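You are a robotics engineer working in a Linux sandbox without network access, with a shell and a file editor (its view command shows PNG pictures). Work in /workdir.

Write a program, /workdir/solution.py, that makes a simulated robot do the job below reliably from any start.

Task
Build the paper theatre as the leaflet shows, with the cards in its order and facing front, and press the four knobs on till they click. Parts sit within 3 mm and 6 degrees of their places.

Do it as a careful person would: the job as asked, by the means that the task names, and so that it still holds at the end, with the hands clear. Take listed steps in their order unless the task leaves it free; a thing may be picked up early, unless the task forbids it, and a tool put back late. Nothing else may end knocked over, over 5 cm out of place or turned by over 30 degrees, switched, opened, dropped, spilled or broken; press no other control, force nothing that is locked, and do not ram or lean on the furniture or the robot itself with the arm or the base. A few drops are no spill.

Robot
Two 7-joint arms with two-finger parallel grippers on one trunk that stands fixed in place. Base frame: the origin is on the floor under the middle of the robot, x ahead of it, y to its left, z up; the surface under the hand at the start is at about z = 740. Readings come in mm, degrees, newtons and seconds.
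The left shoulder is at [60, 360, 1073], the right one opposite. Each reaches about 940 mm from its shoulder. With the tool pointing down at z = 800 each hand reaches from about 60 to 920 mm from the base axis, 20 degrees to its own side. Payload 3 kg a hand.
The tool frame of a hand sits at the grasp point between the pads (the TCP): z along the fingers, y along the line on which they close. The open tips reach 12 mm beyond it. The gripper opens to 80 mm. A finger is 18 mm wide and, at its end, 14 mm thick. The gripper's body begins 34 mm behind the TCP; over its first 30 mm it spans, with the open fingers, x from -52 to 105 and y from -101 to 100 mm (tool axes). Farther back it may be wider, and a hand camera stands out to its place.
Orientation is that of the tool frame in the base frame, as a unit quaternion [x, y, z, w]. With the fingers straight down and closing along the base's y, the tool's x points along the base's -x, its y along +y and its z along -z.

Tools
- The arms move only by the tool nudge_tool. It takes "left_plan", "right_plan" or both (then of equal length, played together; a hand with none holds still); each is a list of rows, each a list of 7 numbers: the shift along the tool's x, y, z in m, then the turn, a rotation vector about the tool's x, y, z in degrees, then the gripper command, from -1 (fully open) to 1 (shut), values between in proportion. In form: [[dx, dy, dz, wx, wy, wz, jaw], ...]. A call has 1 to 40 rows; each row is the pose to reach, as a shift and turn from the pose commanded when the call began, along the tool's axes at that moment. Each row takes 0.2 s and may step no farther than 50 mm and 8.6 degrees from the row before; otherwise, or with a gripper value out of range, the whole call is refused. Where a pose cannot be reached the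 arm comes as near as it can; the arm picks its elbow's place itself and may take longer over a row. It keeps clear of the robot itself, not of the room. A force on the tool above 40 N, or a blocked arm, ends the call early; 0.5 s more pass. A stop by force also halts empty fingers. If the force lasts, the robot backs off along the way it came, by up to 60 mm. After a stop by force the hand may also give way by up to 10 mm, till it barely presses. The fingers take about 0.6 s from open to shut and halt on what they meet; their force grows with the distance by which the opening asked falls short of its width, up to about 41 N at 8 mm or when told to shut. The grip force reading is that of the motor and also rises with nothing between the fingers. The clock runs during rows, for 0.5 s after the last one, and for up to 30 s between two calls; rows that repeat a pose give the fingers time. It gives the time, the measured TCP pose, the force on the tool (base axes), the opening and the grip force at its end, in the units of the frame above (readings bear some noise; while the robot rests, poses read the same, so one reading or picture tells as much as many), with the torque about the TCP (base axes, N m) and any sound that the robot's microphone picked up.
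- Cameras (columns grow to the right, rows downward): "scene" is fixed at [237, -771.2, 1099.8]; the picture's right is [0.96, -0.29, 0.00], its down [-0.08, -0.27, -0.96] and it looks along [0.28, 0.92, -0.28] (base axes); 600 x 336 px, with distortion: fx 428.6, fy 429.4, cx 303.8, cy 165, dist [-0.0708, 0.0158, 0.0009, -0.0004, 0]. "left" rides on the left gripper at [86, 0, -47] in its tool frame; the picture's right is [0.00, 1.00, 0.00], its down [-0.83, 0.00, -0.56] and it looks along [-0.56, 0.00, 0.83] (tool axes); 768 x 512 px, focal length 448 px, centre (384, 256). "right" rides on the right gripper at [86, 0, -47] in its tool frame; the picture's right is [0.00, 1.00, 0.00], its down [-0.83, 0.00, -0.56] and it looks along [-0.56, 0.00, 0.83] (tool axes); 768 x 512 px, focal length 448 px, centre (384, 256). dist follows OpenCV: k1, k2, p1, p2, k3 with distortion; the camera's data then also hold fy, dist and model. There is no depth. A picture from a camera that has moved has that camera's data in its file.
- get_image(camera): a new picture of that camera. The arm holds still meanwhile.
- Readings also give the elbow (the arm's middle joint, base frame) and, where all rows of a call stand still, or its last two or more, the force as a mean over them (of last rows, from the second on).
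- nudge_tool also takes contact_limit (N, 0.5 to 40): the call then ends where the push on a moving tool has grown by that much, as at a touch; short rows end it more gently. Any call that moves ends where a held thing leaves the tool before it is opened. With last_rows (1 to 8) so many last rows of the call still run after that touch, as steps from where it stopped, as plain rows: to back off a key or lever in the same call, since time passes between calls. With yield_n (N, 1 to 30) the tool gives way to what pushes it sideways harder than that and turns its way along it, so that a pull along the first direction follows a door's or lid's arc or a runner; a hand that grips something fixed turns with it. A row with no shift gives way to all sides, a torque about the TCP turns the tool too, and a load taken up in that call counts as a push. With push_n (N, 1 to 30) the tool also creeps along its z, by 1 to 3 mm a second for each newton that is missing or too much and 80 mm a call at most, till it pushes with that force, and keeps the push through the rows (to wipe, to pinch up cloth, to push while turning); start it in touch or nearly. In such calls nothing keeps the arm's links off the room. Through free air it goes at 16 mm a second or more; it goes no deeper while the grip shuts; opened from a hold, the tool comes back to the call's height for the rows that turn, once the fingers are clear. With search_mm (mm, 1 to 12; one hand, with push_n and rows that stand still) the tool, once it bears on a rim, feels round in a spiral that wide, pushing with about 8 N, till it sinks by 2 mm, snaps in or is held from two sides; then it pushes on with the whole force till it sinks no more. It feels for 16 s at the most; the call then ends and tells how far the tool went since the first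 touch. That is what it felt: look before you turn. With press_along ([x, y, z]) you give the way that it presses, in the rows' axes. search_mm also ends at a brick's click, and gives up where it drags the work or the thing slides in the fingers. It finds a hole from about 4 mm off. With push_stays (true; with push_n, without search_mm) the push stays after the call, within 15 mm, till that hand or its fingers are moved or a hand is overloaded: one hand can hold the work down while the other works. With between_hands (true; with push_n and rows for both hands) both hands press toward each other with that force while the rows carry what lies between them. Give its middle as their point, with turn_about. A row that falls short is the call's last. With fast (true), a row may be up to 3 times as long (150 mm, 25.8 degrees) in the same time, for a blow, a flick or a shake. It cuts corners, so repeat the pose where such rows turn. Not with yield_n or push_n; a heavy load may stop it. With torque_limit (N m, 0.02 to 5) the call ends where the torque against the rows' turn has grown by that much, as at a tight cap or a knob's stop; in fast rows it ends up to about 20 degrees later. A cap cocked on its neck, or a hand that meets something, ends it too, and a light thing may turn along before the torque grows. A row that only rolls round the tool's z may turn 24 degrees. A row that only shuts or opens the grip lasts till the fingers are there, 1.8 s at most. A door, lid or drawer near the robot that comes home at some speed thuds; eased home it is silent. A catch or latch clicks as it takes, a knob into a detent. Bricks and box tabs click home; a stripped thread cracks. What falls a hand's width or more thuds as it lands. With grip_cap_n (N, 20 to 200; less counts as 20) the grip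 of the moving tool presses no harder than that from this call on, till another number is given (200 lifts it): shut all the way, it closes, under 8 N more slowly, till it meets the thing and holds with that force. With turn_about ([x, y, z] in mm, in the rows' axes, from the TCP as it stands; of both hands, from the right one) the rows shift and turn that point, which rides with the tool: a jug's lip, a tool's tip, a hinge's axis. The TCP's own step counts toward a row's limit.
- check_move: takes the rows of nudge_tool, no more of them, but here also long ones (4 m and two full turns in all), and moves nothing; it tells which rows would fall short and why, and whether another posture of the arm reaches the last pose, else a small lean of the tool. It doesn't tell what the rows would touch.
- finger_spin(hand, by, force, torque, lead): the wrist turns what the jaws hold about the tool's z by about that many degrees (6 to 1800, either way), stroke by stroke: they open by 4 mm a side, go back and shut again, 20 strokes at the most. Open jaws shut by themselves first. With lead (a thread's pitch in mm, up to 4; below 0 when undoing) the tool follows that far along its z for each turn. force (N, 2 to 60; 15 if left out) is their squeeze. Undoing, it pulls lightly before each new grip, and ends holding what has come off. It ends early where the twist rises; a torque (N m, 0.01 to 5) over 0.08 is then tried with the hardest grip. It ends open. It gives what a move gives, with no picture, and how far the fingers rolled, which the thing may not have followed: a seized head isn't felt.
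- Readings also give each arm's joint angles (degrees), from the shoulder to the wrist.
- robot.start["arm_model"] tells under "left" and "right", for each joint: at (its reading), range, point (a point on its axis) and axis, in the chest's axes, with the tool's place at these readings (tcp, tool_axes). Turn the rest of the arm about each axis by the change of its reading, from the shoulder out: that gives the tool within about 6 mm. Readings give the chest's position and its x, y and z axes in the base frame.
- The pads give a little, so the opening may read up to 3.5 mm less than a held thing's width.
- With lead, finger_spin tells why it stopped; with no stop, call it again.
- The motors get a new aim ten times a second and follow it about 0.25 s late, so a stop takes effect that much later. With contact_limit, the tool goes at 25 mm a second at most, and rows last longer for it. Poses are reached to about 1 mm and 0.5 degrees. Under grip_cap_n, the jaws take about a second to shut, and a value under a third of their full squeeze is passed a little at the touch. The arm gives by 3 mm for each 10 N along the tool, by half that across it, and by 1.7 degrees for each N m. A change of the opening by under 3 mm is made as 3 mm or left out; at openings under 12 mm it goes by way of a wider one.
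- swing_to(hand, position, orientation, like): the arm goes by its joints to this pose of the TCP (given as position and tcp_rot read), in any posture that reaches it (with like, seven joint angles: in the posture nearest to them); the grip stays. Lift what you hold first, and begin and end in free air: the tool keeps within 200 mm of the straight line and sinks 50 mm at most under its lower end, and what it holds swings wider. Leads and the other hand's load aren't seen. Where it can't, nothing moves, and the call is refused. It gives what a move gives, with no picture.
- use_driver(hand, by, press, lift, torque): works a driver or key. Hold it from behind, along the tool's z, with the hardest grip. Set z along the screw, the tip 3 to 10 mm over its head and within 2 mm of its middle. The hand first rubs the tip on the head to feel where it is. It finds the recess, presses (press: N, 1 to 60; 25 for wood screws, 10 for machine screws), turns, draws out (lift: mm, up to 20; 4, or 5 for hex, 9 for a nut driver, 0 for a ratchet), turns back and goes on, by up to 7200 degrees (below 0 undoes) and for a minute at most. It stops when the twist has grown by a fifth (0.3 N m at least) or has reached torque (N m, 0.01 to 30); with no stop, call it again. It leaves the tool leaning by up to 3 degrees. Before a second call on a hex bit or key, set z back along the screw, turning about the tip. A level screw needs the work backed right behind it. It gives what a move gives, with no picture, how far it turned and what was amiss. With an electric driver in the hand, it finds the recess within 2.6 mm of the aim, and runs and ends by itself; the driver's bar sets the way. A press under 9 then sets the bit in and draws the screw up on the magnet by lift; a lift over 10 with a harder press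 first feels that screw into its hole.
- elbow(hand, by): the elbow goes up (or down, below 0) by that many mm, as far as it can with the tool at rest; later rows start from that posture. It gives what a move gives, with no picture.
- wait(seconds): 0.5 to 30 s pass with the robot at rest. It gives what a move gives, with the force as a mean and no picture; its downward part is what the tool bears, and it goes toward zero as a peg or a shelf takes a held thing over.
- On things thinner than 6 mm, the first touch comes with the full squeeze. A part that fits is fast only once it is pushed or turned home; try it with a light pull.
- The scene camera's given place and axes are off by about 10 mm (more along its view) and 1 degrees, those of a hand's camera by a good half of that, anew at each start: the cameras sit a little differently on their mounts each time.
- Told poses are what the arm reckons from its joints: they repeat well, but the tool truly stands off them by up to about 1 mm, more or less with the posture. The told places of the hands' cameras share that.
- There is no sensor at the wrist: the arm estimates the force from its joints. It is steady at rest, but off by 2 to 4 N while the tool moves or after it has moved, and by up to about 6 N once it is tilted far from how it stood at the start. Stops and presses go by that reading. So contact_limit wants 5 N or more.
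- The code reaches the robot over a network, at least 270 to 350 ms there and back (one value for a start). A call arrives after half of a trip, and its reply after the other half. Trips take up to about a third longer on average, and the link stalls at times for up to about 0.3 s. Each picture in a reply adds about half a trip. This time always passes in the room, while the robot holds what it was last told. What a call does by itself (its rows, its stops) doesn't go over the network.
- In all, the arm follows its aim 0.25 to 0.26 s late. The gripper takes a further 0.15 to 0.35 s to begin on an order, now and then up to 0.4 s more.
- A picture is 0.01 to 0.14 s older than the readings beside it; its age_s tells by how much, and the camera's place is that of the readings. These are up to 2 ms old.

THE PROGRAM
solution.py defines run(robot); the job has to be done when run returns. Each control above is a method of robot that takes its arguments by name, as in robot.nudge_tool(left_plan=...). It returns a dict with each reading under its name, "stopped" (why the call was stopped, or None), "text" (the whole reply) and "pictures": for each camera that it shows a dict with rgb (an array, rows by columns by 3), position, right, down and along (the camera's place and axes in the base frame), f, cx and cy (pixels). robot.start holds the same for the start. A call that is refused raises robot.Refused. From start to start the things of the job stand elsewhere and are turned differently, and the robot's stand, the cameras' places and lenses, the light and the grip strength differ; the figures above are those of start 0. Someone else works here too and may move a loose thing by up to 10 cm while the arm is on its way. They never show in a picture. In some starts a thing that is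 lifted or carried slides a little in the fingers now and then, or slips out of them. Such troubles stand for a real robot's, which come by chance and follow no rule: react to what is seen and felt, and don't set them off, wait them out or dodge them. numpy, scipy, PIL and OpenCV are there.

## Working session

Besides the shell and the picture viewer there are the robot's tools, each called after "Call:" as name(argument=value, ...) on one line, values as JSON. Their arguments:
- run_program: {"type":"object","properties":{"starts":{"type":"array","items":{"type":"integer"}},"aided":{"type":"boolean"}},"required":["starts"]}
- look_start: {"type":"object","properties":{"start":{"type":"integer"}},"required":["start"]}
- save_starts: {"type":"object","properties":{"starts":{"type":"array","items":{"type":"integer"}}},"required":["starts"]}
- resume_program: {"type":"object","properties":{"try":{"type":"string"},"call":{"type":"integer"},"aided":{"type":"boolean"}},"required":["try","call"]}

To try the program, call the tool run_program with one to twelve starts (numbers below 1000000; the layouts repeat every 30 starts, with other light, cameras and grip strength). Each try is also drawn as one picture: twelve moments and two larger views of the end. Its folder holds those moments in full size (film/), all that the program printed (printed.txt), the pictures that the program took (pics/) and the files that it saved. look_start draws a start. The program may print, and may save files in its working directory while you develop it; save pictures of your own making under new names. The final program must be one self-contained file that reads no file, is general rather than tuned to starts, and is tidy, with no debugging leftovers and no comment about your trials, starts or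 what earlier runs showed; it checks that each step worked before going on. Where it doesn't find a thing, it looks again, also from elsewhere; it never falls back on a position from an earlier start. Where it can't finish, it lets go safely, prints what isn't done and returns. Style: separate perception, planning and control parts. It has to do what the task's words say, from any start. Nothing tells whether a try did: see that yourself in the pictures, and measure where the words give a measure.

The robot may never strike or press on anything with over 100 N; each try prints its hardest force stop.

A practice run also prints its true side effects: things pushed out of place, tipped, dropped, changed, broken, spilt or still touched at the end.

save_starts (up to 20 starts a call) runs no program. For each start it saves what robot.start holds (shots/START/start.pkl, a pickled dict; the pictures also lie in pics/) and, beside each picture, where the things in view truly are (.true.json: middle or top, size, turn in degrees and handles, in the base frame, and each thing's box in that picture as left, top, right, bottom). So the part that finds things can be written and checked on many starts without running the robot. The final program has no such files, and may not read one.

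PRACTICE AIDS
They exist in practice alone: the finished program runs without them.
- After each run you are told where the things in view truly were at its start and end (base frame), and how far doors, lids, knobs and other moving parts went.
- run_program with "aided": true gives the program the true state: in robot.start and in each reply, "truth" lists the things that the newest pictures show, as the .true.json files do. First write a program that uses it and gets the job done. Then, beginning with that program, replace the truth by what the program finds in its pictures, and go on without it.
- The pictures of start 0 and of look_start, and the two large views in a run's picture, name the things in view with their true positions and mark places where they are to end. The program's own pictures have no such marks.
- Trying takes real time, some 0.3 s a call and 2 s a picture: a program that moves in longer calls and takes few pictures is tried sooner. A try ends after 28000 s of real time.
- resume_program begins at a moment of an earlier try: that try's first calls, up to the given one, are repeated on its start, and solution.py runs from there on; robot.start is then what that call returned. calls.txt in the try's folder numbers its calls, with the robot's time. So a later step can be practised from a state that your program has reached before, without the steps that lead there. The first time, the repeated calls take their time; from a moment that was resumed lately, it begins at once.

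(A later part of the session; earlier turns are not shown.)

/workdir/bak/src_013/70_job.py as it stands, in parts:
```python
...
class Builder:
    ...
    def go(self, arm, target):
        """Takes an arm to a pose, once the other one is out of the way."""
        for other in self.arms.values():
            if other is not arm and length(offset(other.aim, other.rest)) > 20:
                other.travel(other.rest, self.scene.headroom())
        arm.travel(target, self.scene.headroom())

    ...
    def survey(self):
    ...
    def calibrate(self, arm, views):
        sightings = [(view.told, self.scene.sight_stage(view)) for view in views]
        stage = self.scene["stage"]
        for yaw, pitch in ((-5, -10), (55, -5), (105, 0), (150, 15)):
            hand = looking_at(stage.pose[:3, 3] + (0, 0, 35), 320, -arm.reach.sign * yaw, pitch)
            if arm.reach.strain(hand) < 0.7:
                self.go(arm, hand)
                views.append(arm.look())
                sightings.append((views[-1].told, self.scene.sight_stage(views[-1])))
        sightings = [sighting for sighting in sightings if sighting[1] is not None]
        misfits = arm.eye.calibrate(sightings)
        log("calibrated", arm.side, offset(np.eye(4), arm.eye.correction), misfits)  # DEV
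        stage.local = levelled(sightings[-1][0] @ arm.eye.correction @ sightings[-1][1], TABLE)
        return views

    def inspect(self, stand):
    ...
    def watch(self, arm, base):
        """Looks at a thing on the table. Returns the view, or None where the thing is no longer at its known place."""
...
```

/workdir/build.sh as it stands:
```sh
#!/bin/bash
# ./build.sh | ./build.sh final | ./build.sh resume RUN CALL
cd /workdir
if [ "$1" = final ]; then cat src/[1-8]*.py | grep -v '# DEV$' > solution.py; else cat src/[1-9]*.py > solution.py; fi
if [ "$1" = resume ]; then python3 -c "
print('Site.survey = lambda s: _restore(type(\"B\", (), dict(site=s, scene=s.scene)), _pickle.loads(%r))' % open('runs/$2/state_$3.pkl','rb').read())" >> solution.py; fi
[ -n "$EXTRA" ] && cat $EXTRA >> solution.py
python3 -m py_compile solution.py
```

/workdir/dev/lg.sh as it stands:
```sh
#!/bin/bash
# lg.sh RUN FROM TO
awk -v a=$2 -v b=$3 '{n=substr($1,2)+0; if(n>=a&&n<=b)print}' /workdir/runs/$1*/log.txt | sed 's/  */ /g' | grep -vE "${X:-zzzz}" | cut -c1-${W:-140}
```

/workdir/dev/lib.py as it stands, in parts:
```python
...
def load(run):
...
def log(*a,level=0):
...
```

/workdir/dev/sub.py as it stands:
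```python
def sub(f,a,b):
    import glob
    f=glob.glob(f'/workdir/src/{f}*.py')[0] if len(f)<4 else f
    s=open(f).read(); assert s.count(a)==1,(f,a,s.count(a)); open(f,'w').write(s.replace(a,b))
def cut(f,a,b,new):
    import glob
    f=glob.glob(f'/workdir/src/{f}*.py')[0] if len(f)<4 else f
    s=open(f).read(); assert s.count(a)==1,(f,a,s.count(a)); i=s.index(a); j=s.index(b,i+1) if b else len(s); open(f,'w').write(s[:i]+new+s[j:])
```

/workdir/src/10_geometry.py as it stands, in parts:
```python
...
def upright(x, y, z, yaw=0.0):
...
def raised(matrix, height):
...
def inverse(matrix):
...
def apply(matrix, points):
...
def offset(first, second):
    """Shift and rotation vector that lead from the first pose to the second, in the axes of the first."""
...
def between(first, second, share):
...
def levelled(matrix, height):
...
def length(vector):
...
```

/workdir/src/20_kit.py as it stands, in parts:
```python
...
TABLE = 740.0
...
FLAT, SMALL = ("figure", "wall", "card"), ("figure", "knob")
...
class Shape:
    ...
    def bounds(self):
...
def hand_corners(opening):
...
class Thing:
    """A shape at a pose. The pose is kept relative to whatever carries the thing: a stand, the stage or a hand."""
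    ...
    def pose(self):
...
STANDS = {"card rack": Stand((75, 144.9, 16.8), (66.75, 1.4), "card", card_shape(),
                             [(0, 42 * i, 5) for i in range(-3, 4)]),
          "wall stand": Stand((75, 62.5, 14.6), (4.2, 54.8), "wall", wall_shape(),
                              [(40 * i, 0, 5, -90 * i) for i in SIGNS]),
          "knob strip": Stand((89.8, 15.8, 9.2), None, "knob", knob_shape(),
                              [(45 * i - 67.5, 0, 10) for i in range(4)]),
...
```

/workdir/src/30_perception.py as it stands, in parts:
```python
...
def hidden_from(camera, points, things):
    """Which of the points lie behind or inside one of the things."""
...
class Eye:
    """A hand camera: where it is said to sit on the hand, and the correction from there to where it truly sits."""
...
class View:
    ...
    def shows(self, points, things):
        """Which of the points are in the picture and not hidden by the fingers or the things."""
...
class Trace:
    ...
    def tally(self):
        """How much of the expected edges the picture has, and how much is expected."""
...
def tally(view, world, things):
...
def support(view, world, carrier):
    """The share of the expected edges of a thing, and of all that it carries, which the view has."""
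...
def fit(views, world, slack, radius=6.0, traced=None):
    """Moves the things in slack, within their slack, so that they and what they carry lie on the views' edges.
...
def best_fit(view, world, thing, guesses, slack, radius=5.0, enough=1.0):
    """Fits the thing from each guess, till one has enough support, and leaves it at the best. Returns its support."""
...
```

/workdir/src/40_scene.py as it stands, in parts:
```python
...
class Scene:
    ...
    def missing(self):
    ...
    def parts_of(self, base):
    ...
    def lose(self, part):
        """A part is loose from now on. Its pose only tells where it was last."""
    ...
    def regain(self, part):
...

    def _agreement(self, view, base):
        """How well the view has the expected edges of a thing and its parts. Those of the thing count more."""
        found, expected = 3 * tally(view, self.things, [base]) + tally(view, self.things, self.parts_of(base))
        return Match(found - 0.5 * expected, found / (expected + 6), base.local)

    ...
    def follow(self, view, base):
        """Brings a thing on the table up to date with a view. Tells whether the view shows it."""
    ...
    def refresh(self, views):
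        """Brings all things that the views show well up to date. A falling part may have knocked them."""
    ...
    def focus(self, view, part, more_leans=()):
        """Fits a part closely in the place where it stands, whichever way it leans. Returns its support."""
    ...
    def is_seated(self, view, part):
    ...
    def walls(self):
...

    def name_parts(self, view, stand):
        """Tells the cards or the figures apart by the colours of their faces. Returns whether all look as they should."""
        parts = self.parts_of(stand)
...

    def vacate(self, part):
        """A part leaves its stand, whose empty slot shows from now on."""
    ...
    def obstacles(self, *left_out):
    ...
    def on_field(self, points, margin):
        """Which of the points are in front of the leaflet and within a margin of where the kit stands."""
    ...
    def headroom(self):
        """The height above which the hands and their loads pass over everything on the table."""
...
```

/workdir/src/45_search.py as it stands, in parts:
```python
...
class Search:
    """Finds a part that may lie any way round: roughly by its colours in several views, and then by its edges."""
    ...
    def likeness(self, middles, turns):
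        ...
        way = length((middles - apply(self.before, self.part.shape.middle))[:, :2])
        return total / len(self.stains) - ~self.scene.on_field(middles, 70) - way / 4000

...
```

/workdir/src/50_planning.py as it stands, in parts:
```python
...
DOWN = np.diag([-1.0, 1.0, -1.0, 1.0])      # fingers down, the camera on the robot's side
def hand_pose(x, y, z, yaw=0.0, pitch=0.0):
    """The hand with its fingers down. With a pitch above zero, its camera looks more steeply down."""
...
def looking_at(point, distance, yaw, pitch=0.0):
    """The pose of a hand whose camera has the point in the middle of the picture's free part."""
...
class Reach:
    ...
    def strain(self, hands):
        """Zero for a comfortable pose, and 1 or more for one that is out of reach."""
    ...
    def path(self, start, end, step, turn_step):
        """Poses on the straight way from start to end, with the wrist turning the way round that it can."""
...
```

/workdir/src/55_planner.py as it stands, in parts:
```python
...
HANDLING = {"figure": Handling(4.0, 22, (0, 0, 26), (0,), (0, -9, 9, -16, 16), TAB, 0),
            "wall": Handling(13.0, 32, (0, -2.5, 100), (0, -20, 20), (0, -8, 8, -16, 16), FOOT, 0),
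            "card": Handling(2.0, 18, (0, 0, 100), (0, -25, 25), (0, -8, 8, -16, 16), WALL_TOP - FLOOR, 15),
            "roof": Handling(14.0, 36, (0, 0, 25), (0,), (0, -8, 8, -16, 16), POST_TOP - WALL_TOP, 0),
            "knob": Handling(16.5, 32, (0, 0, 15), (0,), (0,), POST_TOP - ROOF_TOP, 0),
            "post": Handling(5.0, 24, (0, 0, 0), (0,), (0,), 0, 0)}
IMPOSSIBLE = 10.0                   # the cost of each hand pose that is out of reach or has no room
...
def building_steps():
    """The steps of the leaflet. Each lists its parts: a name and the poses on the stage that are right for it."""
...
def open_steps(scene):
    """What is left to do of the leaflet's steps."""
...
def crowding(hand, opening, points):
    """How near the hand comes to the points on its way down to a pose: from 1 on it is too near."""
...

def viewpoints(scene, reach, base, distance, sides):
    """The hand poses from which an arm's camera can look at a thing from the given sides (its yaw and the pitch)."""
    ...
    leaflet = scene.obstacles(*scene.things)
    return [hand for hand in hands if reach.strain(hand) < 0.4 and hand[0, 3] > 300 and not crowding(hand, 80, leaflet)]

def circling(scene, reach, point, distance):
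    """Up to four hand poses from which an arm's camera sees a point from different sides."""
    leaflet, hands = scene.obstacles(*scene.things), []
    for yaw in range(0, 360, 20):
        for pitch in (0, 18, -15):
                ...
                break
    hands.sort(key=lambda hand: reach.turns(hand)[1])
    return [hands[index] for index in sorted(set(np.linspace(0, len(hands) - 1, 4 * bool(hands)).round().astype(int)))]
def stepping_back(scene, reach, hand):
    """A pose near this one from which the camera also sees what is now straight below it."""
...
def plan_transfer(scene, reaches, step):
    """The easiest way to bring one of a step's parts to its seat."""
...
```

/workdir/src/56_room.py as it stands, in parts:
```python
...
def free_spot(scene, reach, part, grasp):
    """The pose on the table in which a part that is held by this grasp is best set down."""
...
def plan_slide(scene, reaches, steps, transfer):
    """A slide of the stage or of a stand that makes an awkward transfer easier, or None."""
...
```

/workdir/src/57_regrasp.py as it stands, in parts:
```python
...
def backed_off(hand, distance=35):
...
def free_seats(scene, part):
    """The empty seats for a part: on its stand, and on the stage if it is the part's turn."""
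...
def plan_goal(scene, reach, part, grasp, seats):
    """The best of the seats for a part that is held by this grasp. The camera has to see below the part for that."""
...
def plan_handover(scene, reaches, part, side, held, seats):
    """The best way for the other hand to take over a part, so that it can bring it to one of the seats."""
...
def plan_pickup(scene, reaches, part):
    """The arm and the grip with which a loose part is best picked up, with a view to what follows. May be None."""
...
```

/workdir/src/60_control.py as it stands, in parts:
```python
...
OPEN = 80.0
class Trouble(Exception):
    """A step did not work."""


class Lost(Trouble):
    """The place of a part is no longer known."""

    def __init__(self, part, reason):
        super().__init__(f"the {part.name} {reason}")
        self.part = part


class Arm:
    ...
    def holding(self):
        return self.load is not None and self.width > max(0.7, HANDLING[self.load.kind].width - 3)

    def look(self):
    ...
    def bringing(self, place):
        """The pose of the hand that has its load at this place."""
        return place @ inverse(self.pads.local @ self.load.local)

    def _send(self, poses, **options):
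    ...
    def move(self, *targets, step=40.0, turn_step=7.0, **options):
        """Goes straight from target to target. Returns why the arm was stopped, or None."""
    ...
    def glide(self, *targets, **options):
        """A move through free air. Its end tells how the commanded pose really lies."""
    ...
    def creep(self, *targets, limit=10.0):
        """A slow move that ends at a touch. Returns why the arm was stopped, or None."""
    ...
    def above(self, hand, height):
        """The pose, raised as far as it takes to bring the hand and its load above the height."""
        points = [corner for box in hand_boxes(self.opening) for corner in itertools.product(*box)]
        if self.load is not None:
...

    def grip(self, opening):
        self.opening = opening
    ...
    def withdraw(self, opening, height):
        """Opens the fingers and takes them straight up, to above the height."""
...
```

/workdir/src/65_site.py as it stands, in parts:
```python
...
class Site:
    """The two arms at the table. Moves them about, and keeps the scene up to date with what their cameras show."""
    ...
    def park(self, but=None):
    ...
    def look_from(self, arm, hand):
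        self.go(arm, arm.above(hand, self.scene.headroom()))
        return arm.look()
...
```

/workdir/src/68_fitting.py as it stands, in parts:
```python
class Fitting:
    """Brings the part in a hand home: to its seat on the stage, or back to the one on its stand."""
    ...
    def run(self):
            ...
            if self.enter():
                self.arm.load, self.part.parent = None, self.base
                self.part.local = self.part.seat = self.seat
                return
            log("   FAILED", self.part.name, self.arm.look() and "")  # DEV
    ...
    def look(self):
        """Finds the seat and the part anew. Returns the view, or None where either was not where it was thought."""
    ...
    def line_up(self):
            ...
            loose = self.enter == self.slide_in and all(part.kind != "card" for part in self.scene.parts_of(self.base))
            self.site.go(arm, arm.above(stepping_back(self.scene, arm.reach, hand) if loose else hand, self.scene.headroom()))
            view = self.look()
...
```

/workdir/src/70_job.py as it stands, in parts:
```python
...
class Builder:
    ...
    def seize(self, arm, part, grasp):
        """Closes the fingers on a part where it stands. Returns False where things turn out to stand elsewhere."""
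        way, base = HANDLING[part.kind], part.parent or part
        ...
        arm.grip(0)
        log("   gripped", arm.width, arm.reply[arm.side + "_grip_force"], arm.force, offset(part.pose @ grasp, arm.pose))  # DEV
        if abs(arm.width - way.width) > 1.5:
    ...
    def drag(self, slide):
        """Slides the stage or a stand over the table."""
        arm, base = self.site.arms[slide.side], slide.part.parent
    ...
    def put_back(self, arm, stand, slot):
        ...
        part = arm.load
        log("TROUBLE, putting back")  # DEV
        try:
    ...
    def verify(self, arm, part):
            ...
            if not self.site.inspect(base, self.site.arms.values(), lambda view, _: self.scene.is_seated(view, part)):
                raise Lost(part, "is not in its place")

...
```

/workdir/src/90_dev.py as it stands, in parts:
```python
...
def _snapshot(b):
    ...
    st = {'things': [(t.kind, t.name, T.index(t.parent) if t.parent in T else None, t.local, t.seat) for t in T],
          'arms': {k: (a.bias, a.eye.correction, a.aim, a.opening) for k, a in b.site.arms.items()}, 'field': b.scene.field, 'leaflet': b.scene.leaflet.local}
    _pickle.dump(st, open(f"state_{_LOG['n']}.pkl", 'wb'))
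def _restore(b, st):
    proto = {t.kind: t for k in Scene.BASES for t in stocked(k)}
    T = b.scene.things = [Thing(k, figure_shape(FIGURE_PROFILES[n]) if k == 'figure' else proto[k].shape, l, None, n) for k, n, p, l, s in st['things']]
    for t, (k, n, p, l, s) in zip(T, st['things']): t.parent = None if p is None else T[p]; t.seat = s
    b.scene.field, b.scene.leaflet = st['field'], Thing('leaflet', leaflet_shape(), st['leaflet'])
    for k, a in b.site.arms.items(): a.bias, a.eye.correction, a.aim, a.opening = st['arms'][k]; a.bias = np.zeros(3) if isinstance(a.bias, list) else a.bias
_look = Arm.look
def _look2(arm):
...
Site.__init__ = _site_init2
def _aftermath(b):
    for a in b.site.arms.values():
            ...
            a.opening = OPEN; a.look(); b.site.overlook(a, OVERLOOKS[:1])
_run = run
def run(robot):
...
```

```bash
cd /workdir; cp -r src bak/src_1915; cd dev; cat > /tmp/e.py <<'EOF'
from sub import *
sub('60','''        return self.load is not None and self.width > max(0.7, HANDLING[self.load.kind].width - 3)
''','''        return self.load is not None and self.width > 0.35 * HANDLING[self.load.kind].width

    @property
    def grasp(self):
        """The tool's pose in its load."""
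        return inverse(self.pads.local @ self.load.local)

    def hold(self, part, grasp):
        """The part goes with the hand from now on."""
        self.load, self.pads.local, self.pads.seat = part, pose(), pose()
        part.parent, part.local = self.pads, inverse(grasp)
''')
sub('60','''        return place @ inverse(self.pads.local @ self.load.local)
''','''        return place @ self.grasp
''')
cut('60','''        points = [corner for box in hand_boxes''','''    def grip(''','''        points = list(hand_corners(round(self.opening)).reshape(-1, 3))
        if self.load is not None:
            points += list(apply(inverse(self.grasp), self.load.shape.corners))
        return raised(hand, max(0.0, height - apply(hand, points)[:, 2].min()))

    def travel(self, target, height):
        """Goes to a target above the height, and keeps above it on the way."""
        ends = [self.above(end, height) for end in (self.aim, target)]
        sag = max(self.above(hand, height - 8)[2, 3] - hand[2, 3] for hand in self.reach.path(*ends, 200, 10))
        stops = [raised(high, sag) for high, end in zip(ends, (self.aim, ends[1])) if high[2, 3] + sag > end[2, 3] + 2]
        pace = {} if self.load is None else {"step": 30.0, "turn_step": 6.0}
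        self.glide(*stops, ends[1], **pace)

    def approach(self, *targets):
        """A slow move among the things on the table, on which nothing should be touched."""
        if self.creep(*targets):
            raise Trouble(f"the {self.side} hand touched something on its way")

''')
sub('60','''        """Goes to a target above the height, and keeps above it on the way."""''','''        """Goes up to the height and across, to the target or to above it."""''')
sub('60','''    """A step did not work."""
''','''    """A step did not work."""

    weight = 1


class Stuck(Trouble):
    """There seems to be no way on."""

    weight = 6
''')
sub('65','''        """Takes an arm to a pose, once the other one is out of the way."""''','''        """Takes an arm to a pose or to above it, once the other one is out of the way."""''')
sub('65','''        self.go(arm, arm.above(hand, self.scene.headroom()))''','''        self.go(arm, hand)''')
sub('68','''self.site.go(arm, arm.above(stepping_back(self.scene, arm.reach, hand) if loose else hand, self.scene.headroom()))''','''self.site.go(arm, stepping_back(self.scene, arm.reach, hand) if loose else hand)''')
sub('68','''                self.arm.load, self.part.parent = None, self.base
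                self.part.local = self.part.seat = self.seat
''','''                self.arm.load = None
                self.scene.install(self.part, self.base, self.seat)
''')
cut('55','''    leaflet, hands = scene.obstacles(*scene.things), []
''','''    hands.sort(''','''    def is_blind(hand):
        return hidden_from((hand @ Eye.MOUNT)[:3, 3], [point + (0, 0, 20)], scene.things)[0]

    leaflet, hands = scene.obstacles(*scene.things), []
    for yaw in range(0, 360, 20):
        options = [looking_at(point, distance, yaw, pitch) for pitch in (0, 18, -15)]
        hands += sorted((hand for hand in options if can_look(reach, hand, leaflet)), key=is_blind)[:1]
    hands = list(itertools.filterfalse(is_blind, hands)) or hands
''')
sub('55','''    return [hand for hand in hands if reach.strain(hand) < 0.4 and hand[0, 3] > 300 and not crowding(hand, 80, leaflet)]''','''    return [hand for hand in hands if can_look(reach, hand, leaflet)]''')
sub('55','''def viewpoints(''','''def can_look(reach, hand, obstacles):
    return reach.strain(hand) < 0.4 and hand[0, 3] > 300 and not crowding(hand, 80, obstacles)


def viewpoints(''')
sub('40','''    def _agreement(self''','''    def install(self, part, base, seat):
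        """A part sits in a seat from now on. A card on the stage sets the walls upright."""
        part.parent, part.local, part.seat = base, seat, seat
        for wall in self.walls() if (part.kind, base.kind) == ("card", "stage") else ():
            wall.local = wall.seat

    def adopt(self, part, seats):
        """Takes a loose part back as it is, if it is in one of the seats or stands as in a new kit. Tells whether it is."""
        for base, seat in seats:
            shift, turn = length(offset(base.pose @ seat, part.pose).reshape(2, 3))
            unpressed = (part.kind, base.kind) == ("knob", "stage") and length(offset(seat, part.seat)[:3]) > 1
            if shift < 3 and turn < (16 if part.kind == "knob" else 9) and not unpressed:
                self.install(part, base, seat)
                break
        else:
            if part.kind != "roof" or length(offset(levelled(part.pose, TABLE), part.pose)) > 2.5:
                return False
        self.regain(part)
        return True

    def _agreement(self''')
sub('40','''    def name_parts(''','''    def gauge_load(self, view, pads, fingers):
        """Fits a flat part in one hand, from far off, by a view of the other hand. Tells whether the view shows it."""
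        guesses = [pose((x, 0, z), (0, turn, 0)) for turn in (0, -10, 10, -22, 22, -38, 38)
                   for x, z in ((0, 0), (0, 6), (0, -6), (6, 0), (-6, 0), (0, 13))]
        share = best_fit(view, self.things + [fingers], pads, guesses, (4, 1, 4, 2, 8, 2), 8, enough=0.85)
        found = offset(pose(), pads.local) * (1, 0, 1, 0, 1, 0) * (share > 0.55)
        log("   GAUGED", round(share, 2), offset(pose(), pads.local))  # DEV
        pads.local = pads.seat = pose(found[:3], found[3:])
        return share > 0.55

    def name_parts(''')
sub('45','on_field(middles, 70)','on_field(middles, 130)')
EOF
PYTHONPATH=. python3 /tmp/e.py
cat > ../src/70_handler.py <<'EOF'
class Handler:
    """Takes parts from their seats, carries them, and lets go of them."""

    def __init__(self, site):
        self.site, self.scene = site, site.scene

    def seize(self, arm, part, grasp):
        """Closes the fingers on a part where it stands. Returns False where things turn out to stand elsewhere."""
        way, base = HANDLING[part.kind], part.parent or part
        arm.opening = OPEN
        self.site.go(arm, raised(part.pose @ grasp, 70))
        if not self.site.watch(arm, base):
            return False
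        arm.opening = way.opening
        arm.approach(raised(part.pose @ grasp, part.shape.bounds[1][2] - way.point[2] + 25))
        view = self.site.watch(arm, base)
        if not view:
            return False
        if part in self.scene.parts_of(base):
            self.scene.focus(view, part)
            log("   focus", round(support(view, self.scene.things, part), 2), offset(part.seat, part.local))  # DEV
        if not arm.creep(part.pose @ grasp):
            arm.grip(0)
        log("   gripped", arm.width, arm.reply[arm.side + "_grip_force"], arm.force, offset(part.pose @ grasp, arm.pose))  # DEV
        if abs(arm.width - way.width) > 1.5:
            arm.withdraw(way.opening, self.scene.headroom())
            raise Lost(part, "is not where it was") if part in self.scene.things else Trouble("the fingers missed the post")
        return True

    def drag(self, slide):
        """Slides the stage or a stand over the table."""
        arm, base = self.site.arms[slide.side], slide.part.parent
        log("SLIDE", base.name, slide.part.name, slide.side, round(slide.cost, 2), offset(slide.way[0], slide.way[-1]))  # DEV
        if self.seize(arm, slide.part, slide.grasp):
            hold, start = inverse(base.pose) @ arm.aim, base.pose @ inverse(slide.way[0])
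            arm.creep(*[start @ place @ hold for place in slide.way[1:]], limit=15)
            log("   dragged", arm.force, bool(arm.reply["stopped"]))  # DEV
            base.local = levelled(arm.aim @ inverse(hold), TABLE)
            self.let_go(arm, slide.part)
            self.site.watch(arm, base)
            log("   off by", offset(start @ slide.way[-1], base.pose))  # DEV

    def transfer(self, plan):
        """Takes a part from its stand to its seat on the stage."""
        arm, part = self.site.arms[plan.side], plan.part
        log("PICK", part.name, plan.side, round(plan.cost, 2), offset(DOWN, plan.grasp))  # DEV
        if self.seize(arm, part, plan.grasp):
            self.lift(arm, part, plan.grasp)
            self.deliver(arm, self.scene["stage"], plan.seat)

    def lift(self, arm, part, grasp):
        flat = part.kind != "knob"      # the fingers centre a part, and leave it free only between their faces
        miss = offset(arm.pose, part.pose @ grasp) * (flat, 0, 1, 0, flat, 0)
        self.scene.vacate(part)
        arm.hold(part, grasp @ inverse(pose(miss[:3], miss[3:])))
        arm.glide(raised(arm.aim, 20), step=5)

    def deliver(self, arm, base, seat):
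        """Brings the part in a hand to a seat, and makes sure that it sits there, if need be from other sides."""
        part = arm.load
        Fitting(self.site, arm, base, seat).run()
        self.let_go(arm, part)
        view = arm.look()
        if not (self.scene.follow(view, base) and self.scene.is_seated(view, part)):
            if not self.site.inspect(base, self.site.arms.values(), lambda view, _: self.scene.is_seated(view, part)):
                raise Lost(part, "is not in its place")

    def let_go(self, arm, part):
        way = HANDLING[part.kind]
        arm.withdraw(max(way.opening, min(arm.width + 12, OPEN)), self.scene.headroom())

    def put_back(self, arm):
        """Brings the part in a hand to an empty seat on its stand, if there is a way."""
        seats = [(base, seat) for base, seat in free_seats(self.scene, arm.load) if base is arm.load.home]
        goal = plan_goal(self.scene, arm.reach, arm.load, arm.grasp, seats)
        log("TROUBLE, putting back", round(goal.cost, 2))  # DEV
        if goal.base is not None:
            self.deliver(arm, goal.base, goal.seat)

    def set_down(self, arm):
        """Puts the part in a hand on a free spot of the table. It is loose from then on."""
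        part = arm.load
        place = free_spot(self.scene, arm.reach, part, arm.grasp)
        self.site.go(arm, arm.bringing(place))
        arm.creep(arm.bringing(raised(place, -5)), limit=7)
        log("   SET DOWN", place[:3, 3], place[2, :3], offset(place, part.pose), arm.force)  # DEV
        arm.move(raised(arm.aim, 0.5))
        arm.load = None
        self.scene.lose(part)
        self.let_go(arm, part)


EOF
cat > ../src/75_rescue.py <<'EOF'
class Rescue:
    """Gets a part back that has slipped out of the fingers, or is not where it should be."""

    FAR, NEAR = 420, 280            # from these distances it is looked for, and looked at

    def __init__(self, handler, part):
        self.handler, self.site, self.scene, self.part = handler, handler.site, handler.scene, part

    @property
    def middle(self):
        return apply(self.part.pose, self.part.shape.middle)

    @property
    def seats(self):
        return free_seats(self.scene, self.part)

    def run(self):
        """Ends with the part in a seat, or else in a better place on the table."""
        self.locate()
        if self.scene.adopt(self.part, self.seats):
            return
        pickup = plan_pickup(self.scene, self.site.reaches, self.part)
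        if pickup is None:
            raise Stuck(f"the {self.part.name} cannot be picked up where it lies")
        arm = self.site.arms[pickup[0]]
        self.pick_up(arm, pickup[1])
        self.bring_home(arm)

    def locate(self):
        """Looks for the part below where it was last, and then all over the table."""
        last, below = self.part.pose, np.append(self.middle[:2], TABLE)
        xs, ys = (np.linspace(low + 70, high - 70, count) for low, high, count in zip(*self.scene.field, (3, 4)))
        spots = sorted(np.array(list(itertools.product(xs, ys, [TABLE]))), key=lambda spot: length(spot - below))
        for spot, distance in [(below, self.FAR), (below, self.NEAR)] + [(spot, self.FAR) for spot in spots]:
            if self.search(spot, distance) > 0.4 and self.search(self.middle, self.NEAR) > 0.58:
                return
            self.part.local = last
        raise Stuck(f"the {self.part.name} is nowhere to be seen")

    def search(self, spot, distance):
        """Looks at a spot from several sides, and leaves the part at its likeliest pose. Returns how well it shows."""
        options = [(arm, circling(self.scene, arm.reach, spot, distance)) for arm in self.site.arms.values()]
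        arm, hands = max(options, key=lambda option: (len(option[1]), -length(option[0].reach.shoulder - spot)))
        if not hands:
            return 0.0
        arm.opening = OPEN
        views = [self.site.look_from(arm, hand) for hand in min(hands, hands[::-1], key=lambda way: length(offset(arm.aim, way[0])))]
        self.scene.refresh(views)
        places = {(base, *seat[:3, 3]): base.pose @ seat for base, seat in self.seats}
        return Search(self.scene, self.part, views).run([self.part.pose, *places.values()])

    def pick_up(self, arm, grip):
        part, world = self.part, self.scene.things + [self.part]
        arm.opening = grip.opening
        self.site.go(arm, backed_off(part.pose @ grip.approach))
        arm.approach(backed_off(part.pose @ grip.approach))
        view = arm.look()
        before = part.pose  # DEV
        fit([view], world, {part: (1, 1, 1, 0.5, 0.5, 0.5)}, 10)
        found, expected = tally(view, world, [part])
        log("   near", np.array([found, expected]), offset(before, part.pose))  # DEV
        if found < 0.3 * expected - 5:
            raise Trouble(f"the {part.name} is no longer where it was seen")
        hand = part.pose @ grip.approach
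        if arm.creep(backed_off(hand, 25), backed_off(hand, -FEEL), limit=7):
            arm.move(raised(arm.aim, 0.5))
        short = offset(arm.aim, hand)[2]
        log("   short", round(short, 1), arm.force)  # DEV
        if short > 3.5:
            arm.creep(backed_off(hand))
            raise Trouble(f"the fingers did not get round the {part.name}")
        for opening in np.arange(grip.opening - 6, HANDLING[part.kind].width, -6):
            arm.grip(opening)
        arm.grip(0)
        log("   closed", arm.width, arm.force)  # DEV
        for _ in range(int(np.ptp(part.shape.bounds, axis=0).max() / 20) + 1):
            arm.creep(raised(arm.aim, 15), limit=15)
            log("   up", arm.width, arm.force, bool(arm.reply["stopped"]))  # DEV
        if arm.width < 0.7:
            raise Trouble(f"the {part.name} did not stay in the fingers")
        self.scene.regain(part)
        arm.hold(part, backed_off(grip.grasp, short))

    def gauge(self, arm):
        """Shows a flat part to the other hand's camera, which sees how it sits between the fingers."""
        other, sign = self.site.arms[OTHER[arm.side]], arm.reach.sign
        fingers = self.site.look_from(arm, hand_pose(560, 60 * sign, 1000)).fingers
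        for yaw, pitch in ((50, -35), (65, -48)):
            other.travel(looking_at(self.middle, 330, sign * yaw, pitch), self.scene.headroom())
            if self.scene.gauge_load(other.look(), arm.pads, fingers):
                return
        self.handler.set_down(arm)
        raise Trouble(f"cannot make out the {self.part.name} in the fingers")

    def hand_over(self, giver, taker, plan):
        self.site.go(giver, giver.bringing(plan.place))
        hand, opening = giver.aim @ inverse(giver.grasp) @ plan.grasp, HANDLING[self.part.kind].opening + 6
        taker.opening = opening
        taker.travel(backed_off(hand, 130), self.scene.headroom())
        if not taker.creep(backed_off(hand, 60), hand, limit=7):
            taker.grip(0)
        log("   HANDED", taker.width, taker.force, giver.force)  # DEV
        taken = abs(taker.width - HANDLING[self.part.kind].width) < 1.5
        if taken:
            giver.load = None
            taker.hold(self.part, plan.grasp)
        leaver = giver if taken else taker
        leaver.grip(leaver.width + 12)
        leaver.approach(backed_off(leaver.aim, 110))
        leaver.travel(leaver.rest, self.scene.headroom())
        if not taken:
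            raise Trouble(f"the other hand did not get hold of the {self.part.name}")

    def bring_home(self, arm):
        """Brings the part that was picked up to a seat, by way of the other hand where this one holds it awkwardly."""
        scene, part = self.scene, self.part
        if part.kind in FLAT:
            self.gauge(arm)
            handover = plan_handover(scene, self.site.reaches, part, arm.side, arm.grasp, self.seats)
            if handover.cost < plan_goal(scene, arm.reach, part, arm.grasp, self.seats).cost:
                giver, arm = arm, self.site.arms[OTHER[arm.side]]
                self.hand_over(giver, arm, handover)
                self.gauge(arm)
        goal = plan_goal(scene, arm.reach, part, arm.grasp, self.seats)
        log("   GOAL", round(goal.cost, 2), goal.base and goal.base.name, offset(DOWN, arm.grasp))  # DEV
        if goal.base is None:
            self.handler.set_down(arm)
        else:
            self.handler.deliver(arm, goal.base, goal.seat)


EOF
rm ../src/70_job.py
cat > ../src/80_job.py <<'EOF'
# ======================================================================================================================
# The job
# ======================================================================================================================

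AWKWARD = 2.2                       # from this cost of a transfer on, it is worth sliding something into a better place
PATIENCE = 11                       # so many setbacks are put up with


class Builder:
    """Works through the leaflet's steps."""

    def __init__(self, robot):
        self.site = Site(robot)
        self.scene = self.site.scene
        self.handler = Handler(self.site)
        self.setbacks = 0

    @contextlib.contextmanager
    def attempt(self):
        """Takes note of what goes wrong in a step."""
        try:
            yield
        except Trouble as trouble:
            print(f"Setback: {trouble}.")
            log("TROUBLE", trouble)  # DEV
            self.setbacks += trouble.weight
            if isinstance(trouble, Lost):
                self.scene.lose(trouble.part)

    def advance(self, steps):
        """Does the next thing: brings a part to its seat, or makes room for that."""
        plan = plan_transfer(self.scene, self.site.reaches, steps[0])
        slide = plan.cost > AWKWARD and plan_slide(self.scene, self.site.reaches, steps, plan)
        if slide:
            self.handler.drag(slide)
        elif plan.cost < IMPOSSIBLE:
            self.handler.transfer(plan)
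        else:
            raise Stuck(f"no arm can bring the {plan.part.name} to its place")

    def build(self):
        self.site.survey()
        for _ in range(60):
            steps = open_steps(self.scene)
            if not steps or self.setbacks > PATIENCE or any(arm.load for arm in self.site.arms.values()):
                return
            _snapshot(self)  # DEV
            with self.attempt():
                if self.scene.lost:
                    Rescue(self.handler, self.scene.lost[0]).run()
                else:
                    self.advance(steps)
            self.free_hands()

    def free_hands(self):
        """Lets go of whatever the hands still hold."""
        for arm in self.site.arms.values():
            for get_rid in (self.handler.put_back, self.handler.set_down):
                with self.attempt():
                    if arm.load is not None:
                        get_rid(arm)
            with self.attempt():
                if arm.load is None and not arm.opening:
                    arm.withdraw(min(arm.width + 18, OPEN), self.scene.headroom())

    def undone(self):
        steps = building_steps() if "stage" in self.scene.missing() else open_steps(self.scene)
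        return [name for step in steps for name, _ in step]


def run(robot):
    builder = Builder(robot)
    with builder.attempt():
        builder.build()
    builder.free_hands()
    with builder.attempt():
        builder.site.park()
    print("Not done: " + ", ".join(builder.undone()) if builder.undone() else "The theatre is built.")
EOF
cd ..; ./build.sh; sed -n 1,60p dev/lib.py
```

```text
import glob,json,pickle,sys,time,os
os.environ.setdefault('OPENBLAS_NUM_THREADS','1')
for _f in sorted(glob.glob('/workdir/src/[1-8]*.py')): exec(compile(open(_f).read(),_f,'exec'))
from scipy.spatial.transform import Rotation as Rot
def reading(d,h):
    M=np.eye(4); M[:3,:3]=Rot.from_quat(d[h+'_tcp_rot']).as_matrix(); M[:3,3]=d[h+'_position']; return M
def truth(s):
    th={}
    for c in ['scene','left','right']:
        for t in json.load(open(f'/workdir/shots/{s%30}/pics/000_{c}.true.json'))['things']: th[(t['name'],tuple(t['centre']))]=t
    L=list(th.values()); g=lambda n:[t for t in L if t['name']==n]
    P=lambda t,z=740:upright(t['centre'][0],t['centre'][1],z,t['yaw'])
    o={'stage':P(g('theatre stage')[0]),'roof':P(g('theatre roof')[0])}
    o['card rack']=P(g('mountain card')[0])@pose((0,-42,0))
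    w=g('side wall'); c=(np.array(w[0]['centre'])+w[1]['centre'])/2; o['wall stand']=upright(c[0],c[1],740,w[0]['yaw'])
    o['figure stand']=P(g('tree figure')[0])@pose((-55,0,0))
    o['knob strip']=P(g('roof knob')[0])@pose((67.5,0,0))
    return o
def overlay(view,things,world,sc=2,rot=True):
    im=cv2.resize(np.clip(view.rgb,0,255).astype(np.uint8)[:,:,::-1],None,fx=sc,fy=sc,interpolation=cv2.INTER_CUBIC)
    for t in things:
        tr=Trace(view,t,world).search(2.5)
        ok=((np.abs(tr.places)<1)&(tr.strengths>0.1)).any(1)
        for q,o in zip(tr.pixels,ok): cv2.circle(im,tuple(np.round((q+.5)*sc-.5).astype(int)),1,(255,0,0) if o else (0,0,255),-1)
    return cv2.rotate(im,cv2.ROTATE_180) if rot else im
np.set_printoptions(precision=2,suppress=True,linewidth=200)
def load(run):
    f=open(glob.glob(f'/workdir/runs/{run}')[0]+'/rec.pkl','rb'); out=[]
    while True:
        try: n,kw,r=pickle.load(f)
        except Exception: break
        out.append((n,kw,r))
    return out
def decode(p):
    return {**p,'rgb':cv2.imdecode(p['rgb'],1)}
def views_of(run):
    rec=load(run); eyes={'left':Eye(),'right':Eye()}; last=rec[0][2]; out=[]
    for i,(n,kw,r) in enumerate(rec):
        if 'left_position' in r: last=r
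        if n=='get_image':
            h=kw['camera']; v=View(decode(r['pictures'][h]),eyes[h],last[h+'_width']); v.side=h; v.n=i; v.truth=r.get('truth'); out.append(v)
    return out
def montage(ims,cols,out='/tmp/m.png',sc=1):
    ims=[cv2.resize(i,None,fx=sc,fy=sc,interpolation=cv2.INTER_AREA) for i in ims]
    h=max(i.shape[0] for i in ims);w=max(i.shape[1] for i in ims); rows=(len(ims)+cols-1)//cols
    M=np.zeros((rows*h,cols*w,3),np.uint8)
    for k,i in enumerate(ims): M[k//cols*h:k//cols*h+i.shape[0],k%cols*w:k%cols*w+i.shape[1]]=i
    cv2.imwrite(out,M)
LEVEL=[int(os.environ.get('LV',0))]
_LOG={'n':0}
def log(*a,level=0):
    if level<=LEVEL[0]: print(f"[{_LOG['n']}]",*a)
def cal_views(run):
    V=views_of(run); import re
    for l in open(glob.glob(f'/workdir/runs/{run}')[0]+'/log.txt'):
        m=re.search(r'calibrated (\w+) \[(.*?)\]',l)
        if m:
            c=np.array(m[2].split(),float)
            for v in V:
                if v.side==m[1]: v.eye.correction=pose(c[:3],c[3:])
```

```bash
cd /workdir/dev; cat > /tmp/e.py <<'EOF'
from sub import *
sub('90',"""'leaflet': b.scene.leaflet.local}""","""'leaflet': b.scene.leaflet.local,
          'lost': [(t.kind, t.name, None, t.local, t.seat) for t in b.scene.lost]}""")
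sub('90',"""    T = b.scene.things = [Thing(""","""    n0 = len(st['things']); st['things'] += st.get('lost', [])
    T = [Thing(""")
sub('90',"""t.parent = None if p is None else T[p]; t.seat = s
""","""t.parent = None if p is None else T[p]; t.seat = s
    b.scene.things, b.scene.lost = T[:n0], T[n0:]
    for t in T: t.home = next((b.scene[k] for k in STANDS if STANDS[k].part == t.kind), None)
""")
cut('90','def _aftermath','_run = run','')
EOF
PYTHONPATH=. python3 /tmp/e.py
cat > x_lost.py <<'EOF'


# resume just after a real slip-out, from the state saved before that PICK; ends once the part is on the stage
_survey0 = Site.survey
def _survey(s):
    _survey0(s)
    if not s.scene.lost:
        plan = plan_transfer(s.scene, s.reaches, open_steps(s.scene)[0]); arm = s.arms[plan.side]
        for a in s.arms.values(): a.aim = a.pose; a.opening = 0 if a.width < 1 else a.width
        plan.part.parent, plan.part.local = None, arm.pose @ inverse(plan.grasp); s.scene.lose(plan.part)
    s.scene._part = s.scene.lost[0]
Site.survey = _survey
_adv0 = Builder.advance
def _adv(b, steps):
    if b.scene._part.parent is b.scene['stage'] or getattr(b, '_done', 0): b.setbacks = 99
    else: b._done = 1; _adv0(b, steps)
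Builder.advance = _adv
EOF
cd ..; for r in 016_start126 018_start136 018_start139 018_start141 018_start144 020_start151; do echo $r $(ls runs/$r | grep state_ | sed 's/state_//;s/.pkl//' | sort -n | tail -1) $(grep -E "TROUBLE" runs/$r/log.txt | tail -1); done
```

```text
016_start126 65 [73] TROUBLE the tree fell
018_start136 324 [333] TROUBLE the knob slipped out of the fingers
018_start139 245 [253] TROUBLE the roof slipped out of the fingers
018_start141 118 [126] TROUBLE the wall slipped out of the fingers
018_start144 289 [297] TROUBLE the knob slipped out of the fingers
020_start151 129 [137] TROUBLE the wall slipped out of the fingers
```

```bash
cd /workdir; EXTRA=dev/x_lost.py ./build.sh resume 018_start144 289; sed -n 296,301p runs/018_start144/calls.txt | cut -c1-150
```

```text
296 594.1 s nudge_tool
297 598.4 s nudge_tool
298 598.7 s get_image
299 601.6 s nudge_tool
300 601.9 s get_image
301 606.2 s nudge_tool
```

Call:
resume_program(try="018_start144", call=297)

```text
start 144: the program ran to its end; ended at 908 s after 115 calls; force stops 1, the hardest at 40 N; side effects: none; picture: runs/023_start144/film.png
truly, at the start (base frame, mm): theatre stage middle [642.0, -99.0, 809.0], turned -104.0 degrees; side wall middle [754.0, -315.0, 801.0], turned -91.0 degrees; side wall middle [753.0, -385.0, 801.0], turned 89.0 degrees; sky card middle [718.0, 134.0, 795.0], turned -88.0 degrees; cloud card middle [512.0, 127.0, 795.0], turned -88.0 degrees; mountain card middle [636.0, 131.0, 795.0], turned -88.0 degrees; hill card middle [469.0, 125.0, 795.0], turned -88.0 degrees; lake card middle [595.0, 130.0, 795.0], turned -88.0 degrees; meadow card middle [676.0, 133.0, 795.0], turned -88.0 degrees; curtain card middle [554.0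, 128.0, 795.0], turned -88.0 degrees; theatre roof middle [569.0, -320.0, 760.0], turned -89.0 degrees; tree figure middle [479.0, -119.0, 771.0], turned -76.0 degrees; house figure middle [453.0, -12.0, 767.0], turned -76.0 degrees; boat figure middle [466.0, -65.0, 769.0], turned -76.0 degrees; roof knob middle [454.0, -312.0, 759.0], turned -90.0 degrees; roof knob middle [454.0, -357.0, 759.0], turned -90.0 degrees
truly, at the end (base frame, mm): theatre stage middle [642.0, -99.0, 809.0], turned -104.0 degrees; side wall middle [674.0, -37.0, 804.0], turned -104.0 degrees; side wall middle [642.0, -169.0, 804.0], turned 76.0 degrees; sky card middle [701.0, -112.0, 808.0], turned -104.0 degrees; cloud card middle [687.0, -110.0, 808.0], turned -104.0 degrees; mountain card middle [672.0, -105.0, 808.0], turned -104.0 degrees; hill card middle [658.0, -103.0, 808.0], turned -104.0 degrees; lake card middle [643.0, -99.0, 808.0], turned -104.0 degrees; meadow card middle [628.0, -95.0, 808.0], turned -104.0 degrees; curtain card middle [614.0, -92.0, 808.0], turned -104.0 degrees; theatre roof middle [658.0, -103.0, 880.0], turned -104.0 degrees; tree figure middle [594.0, -34.0, 775.0], turned -104.0 degrees; boat figure middle [570.0, -134.0, 773.0], turned -104.0 degrees; roof knob middle [598.0, -168.0, 877.0], turned -104.0 degrees; roof knob middle [454.0, -357.0, 759.0], turned -90.0 degrees; roof knob middle [680.0, -188.0, 877.0], turned 176.0 degrees
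Setback: the knob is no longer where it was seen.
Not done: knob
real 234 cpu 43
```

```bash
cd /workdir; dev/lg.sh 023 0 200
```

```text
[8] follow stage 0.82 [-0.31 0.54 -0.98 0.02 -0.13 0.04]
[8] follow card rack 0.93 [ 1.05 0.29 -0.28 -0.02 0. -0.1 ]
[8] follow wall stand 0.94 [0.04 0.26 0.01 0.03 0. 0.21]
[8] follow knob strip 0.89 [ 0.51 0.47 -0.22 -0. 0.01 -0.11]
[8] follow figure stand 0.88 [ 1.46 1.31 0. -0. -0. 0.48]
[8] LOCATED knob [ 495.44 -209.65 748.05] up [-0.31 -0.95 -0.05] top towards [ 0.77 -0.64] [32.24 0.78]
[16] follow stage 0.79 [-0.18 -0.31 -0.46 -0.02 -0.05 -0.03]
[16] follow knob strip 0.89 [-0.22 -0.12 -0.43 0. 0.03 0.19]
[16] follow figure stand 0.93 [-1.44 -0.95 -0.82 -0.01 -0.04 0.05]
[16] LOCATED knob [ 495.19 -209.55 747.79] up [ 0.88 0.48 -0. ] top towards [ 0.77 -0.63] [32.76 0.74]
[16] pickup 8.16 ('right', array([ -8.25, 0. , -8.95, 0. , 130. , 0. ]), np.float64(0.0), 32)
[19] near [25.66 33.92] [-1.25 -0.04 0.23 0.21 -0.41 -0. ]
[20] !! stopped in row 9 (right hand): the force on the tool passed its limit at 40 N (the readings are from after the stop); the commanded 
[21] short -0.0 [ 0.3 2.6 -1.8]
[24] closed 15.7 [ 0.2 2.6 -1.6]
[25] up 15.7 [ 1.3 2.4 -1.7] False
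[25] GOAL 10.0 None [ -8.24 0. -8.96 0. 130. 0. ]
[27] SET DOWN [ 580.55 -374.66 748.45] [0.99 0. 0.1 ] [-2.71 0.43 -0.57 -0.05 0.2 -0.14] [ 0.9 1. -0.9]
[38] follow stage 0.79 [ 1.15 -0.01 0.1 -0.05 -0.03 0.04]
[38] follow wall stand 0.95 [ 0.21 0.05 0.25 0.03 -0. 0.05]
[38] follow knob strip 0.92 [-0.14 0.48 -0.01 0. 0.02 -0.1 ]
[38] follow figure stand 0.9 [ 0.8 0.4 -0.18 -0. -0.02 0.04]
[38] LOCATED knob [ 576.07 -380.2 748.54] up [ 0.12 -0.99 -0.02] top towards [-0.71 -0.71] [32.46 0.72]
[46] follow wall stand 0.94 [-0.26 -0.4 -0.17 0.04 -0. -0.04]
[46] follow knob strip 0.89 [ 0.04 -0.25 0.02 0. -0.02 0.07]
[46] LOCATED knob [ 575.64 -380.05 747.73] up [-0.29 -0.96 0. ] top towards [-0.69 -0.72] [36.71 0.79]
[46] pickup 3.16 ('right', array([ -6.58, 0. , -12.39, 0. , 70. , 0. ]), np.float64(0.0), 32)
[49] near [33.7 33.8] [-1.78 0.22 -1.8 -0.26 0.4 0. ]
[51] short 1.5 [-0.8 1.4 0.1]
[54] closed 15.7 [-1. 1.3 -0.1]
[55] up 15.7 [ 1.2 1.5 -1.5] False
[55] GOAL 10.0 None [ -8.02 0. -12.92 0. 70. 0. ]
[57] SET DOWN [ 580.55 -394.66 743.46] [0.41 0. 0.91] [-1.33 -0.26 -2.76 0.09 -0.29 -0.02] [ 0.9 -0.2 -0.3]
[68] follow stage 0.79 [-0.49 -0.26 -0.05 -0.04 0. -0.07]
[68] follow wall stand 0.95 [0.33 0.09 0.17 0.02 0. 0.02]
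[68] follow knob strip 0.94 [ 0.17 0.01 -0.02 -0. 0.01 0.07]
[68] follow figure stand 0.9 [ 0.44 0.02 -0.25 -0. -0.03 -0.02]
[68] LOCATED knob [ 582.86 -392.92 749.33] up [0.01 0.01 1. ] top towards [-0. -0.01] [34.9 0.83]
[76] follow wall stand 0.94 [-0.11 0.04 -0.08 0.02 -0.01 -0.07]
[76] follow knob strip 0.93 [-0.13 -0.01 -0.41 -0.01 -0.03 -0.14]
[76] LOCATED knob [ 582.78 -392.61 748.72] up [-0.03 -0.03 1. ] top towards [-0.03 -0.03] [32.85 0.81]
[76] pickup 0.34 ('right', array([ 0., 0., -17., 0., 0., 15.]), np.float64(0.0), 32)
[79] near [ 0. 37.95] [0. 0. 0. 0. 0. 0.]
[79] TROUBLE the knob is no longer where it was seen
[87] follow wall stand 0.95 [ 0.3 0.14 0.21 0.02 -0. 0.08]
[87] follow knob strip 0.92 [ 0.22 0.16 -0.02 0. 0.02 0. ]
[87] LOCATED knob [ 525.44 -386.31 749.24] up [ 0.06 -0.02 1. ] top towards [ 0.03 -0.06] [32.67 0.81]
[95] follow wall stand 0.94 [-0.38 0.07 -0.18 0.05 -0.01 -0. ]
[95] follow knob strip 0.92 [-0.02 -0.31 -0.02 -0. -0.03 0.05]
[95] LOCATED knob [ 525.16 -386.09 748.72] up [ 0.01 -0.03 1. ] top towards [-0.02 -0.02] [35.11 0.83]
[95] pickup 0.34 ('right', array([ 0., 0., -17., 0., 0., 15.]), np.float64(0.0), 32)
[98] near [33.36 37.95] [ 1.03 -0.05 -1.84 -0.13 -0.06 -0.01]
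[99] short -2.0 [-0.8 1.3 -0.6]
[102] closed 15.6 [-0.8 1.3 -0.4]
[103] up 15.6 [-0.4 1. -1.8] False
[103] GOAL 0.0 stage [ 0. 0. -15. 0. 0. 15.]
[105] follow stage 0.67 [-0.17 0.07 -0.71 0.04 -0.01 0.01]
[105] then 0.82 [-0.32 -0.11 -0.86 -0.01 0. 0.08]
[105] in hand [5.27 0.75] [-0.26 0.11 -0.31 0.01 -0.01 -0. ] | alt [7. 0.88] [ 0.34 -0.76 0.03]
[105] at [ 0.63 0.09 52.78 -0.11 -0.04 -0.05]
[108] follow stage 0.76 [-0.12 -0.03 -0.88 0.02 0.04 0. ]
[108] then 0.79 [-0.09 -0.05 -0.9 0.03 0.03 0.01]
[108] in hand [6.19 0.81] [-0.18 0.09 -0.3 -0.03 0.01 -0. ] | alt [6. 0.81] [ 0.28 -0.66 0.06]
[108] at [-0.07 0.27 18.95 -0.05 -0.03 -0.06]
[109] lowered [ 0.85 -0.08 0.71 -0.02 -0.21 -0.09] [ 0.3 3. -0.1] False {'stops so far': '1, the hardest at 40 N'}
[110] !! None snap 15.5
[110] lowered [ 1.38 -0.57 -0.79 -0.02 -0.21 0.07] [-6. 1.2 17.9] False {'heard': 'snap', 'stops so far': '1, the hardest at 40 N'}
[111] LAG [-1.6 -1.14 -9.38 0.03 -0.31 -0.07]
[114] follow stage 0.79 [ 0.23 0.12 -0.92 0.03 0.02 0.03]
[114] VERIFY knob 0.88 [-0.18 0.13 0.5 -0.19 0.13 -0. ]
```

```bash
cd /workdir/dev
cat > /tmp/e.py <<'EOF'
from sub import *
sub('60','''    def grip(self, opening):''','''    def touch_down(self, *targets):
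        """A slow move, very slow between the last two targets. After a touch, the hand eases off upwards."""
        last = [between(*targets[-2:], share) for share in np.linspace(0, 1, 8)]
        if self.creep(*targets[:-2], *last, limit=7):
            self.move(raised(self.aim, 0.5))

    def grip(self, opening):''')
sub('70','''        arm.creep(arm.bringing(raised(place, -5)), limit=7)
''','''        arm.touch_down(*[arm.bringing(raised(place, height)) for height in (4, -6)])
''')
sub('70','''        arm.move(raised(arm.aim, 0.5))
''','')
sub('75','''        if arm.creep(backed_off(hand, 25), backed_off(hand, -FEEL), limit=7):
            arm.move(raised(arm.aim, 0.5))
''','''        arm.touch_down(*[backed_off(hand, distance) for distance in (25, 5, -FEEL)])
''')
EOF
grep -q touch_down ../src/60_control.py || PYTHONPATH=. python3 /tmp/e.py; cd ..; EXTRA=dev/x_lost.py ./build.sh resume 018_start141 118
```

```text
(no output)
```

Call:
resume_program(try="018_start141", call=126)

```text
start 141: the program ran to its end; ended at 422 s after 68 calls; force stops 0; side effects: none; picture: runs/024_start141/film.png
truly, at the start (base frame, mm): theatre stage middle [523.0, -60.0, 809.0], turned 104.0 degrees; side wall middle [622.0, -301.0, 801.0], turned -98.0 degrees; side wall middle [613.0, -370.0, 801.0], turned 82.0 degrees; sky card middle [607.0, 178.0, 795.0], turned -83.0 degrees; cloud card middle [402.0, 151.0, 795.0], turned -83.0 degrees; mountain card middle [525.0, 167.0, 795.0], turned -83.0 degrees; hill card middle [360.0, 146.0, 795.0], turned -83.0 degrees; lake card middle [485.0, 162.0, 795.0], turned -83.0 degrees; meadow card middle [565.0, 172.0, 795.0], turned -83.0 degrees; curtain card middle [444.0, 156.0, 795.0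], turned -83.0 degrees; theatre roof middle [458.0, -305.0, 760.0], turned -90.0 degrees; tree figure middle [364.0, -138.0, 771.0], turned -98.0 degrees; house figure middle [380.0, -29.0, 767.0], turned -98.0 degrees; boat figure middle [372.0, -84.0, 769.0], turned -98.0 degrees; roof knob middle [357.0, -214.0, 759.0], turned -88.0 degrees; roof knob middle [359.0, -259.0, 759.0], turned -88.0 degrees
truly, at the end (base frame, mm): theatre stage middle [523.0, -59.0, 809.0], turned 104.0 degrees; side wall middle [624.0, -343.0, 761.0], turned 106.0 degrees; sky card middle [607.0, 178.0, 795.0], turned -83.0 degrees; cloud card middle [402.0, 151.0, 795.0], turned -83.0 degrees; mountain card middle [525.0, 167.0, 795.0], turned -83.0 degrees; hill card middle [360.0, 146.0, 795.0], turned -83.0 degrees; lake card middle [485.0, 162.0, 795.0], turned -83.0 degrees; meadow card middle [565.0, 172.0, 795.0], turned -83.0 degrees; curtain card middle [444.0, 156.0, 795.0], turned -83.0 degrees; theatre roof middle [458.0, -305.0, 760.0], turned -90.0 degrees; boat figure middle [570.0, 7.0, 773.0], turned -76.0 degrees; roof knob middle [357.0, -214.0, 759.0], turned -88.0 degrees; roof knob middle [359.0, -259.0, 759.0], turned -88.0 degrees; roof knob middle [361.0, -304.0, 759.0], turned -88.0 degrees; roof knob middle [363.0, -349.0, 759.0], turned -88.0 degrees; green brush pen middle [427.0, -554.0, 759.0], turned -90.0 degrees
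Setback: the wall did not stay in the fingers.
Setback: the wall cannot be picked up where it lies.
Setback: the wall cannot be picked up where it lies.
Not done: wall, sky, cloud, mountain, hill, lake, meadow, curtain, roof, knob, knob, knob, knob
real 144 cpu 46
```

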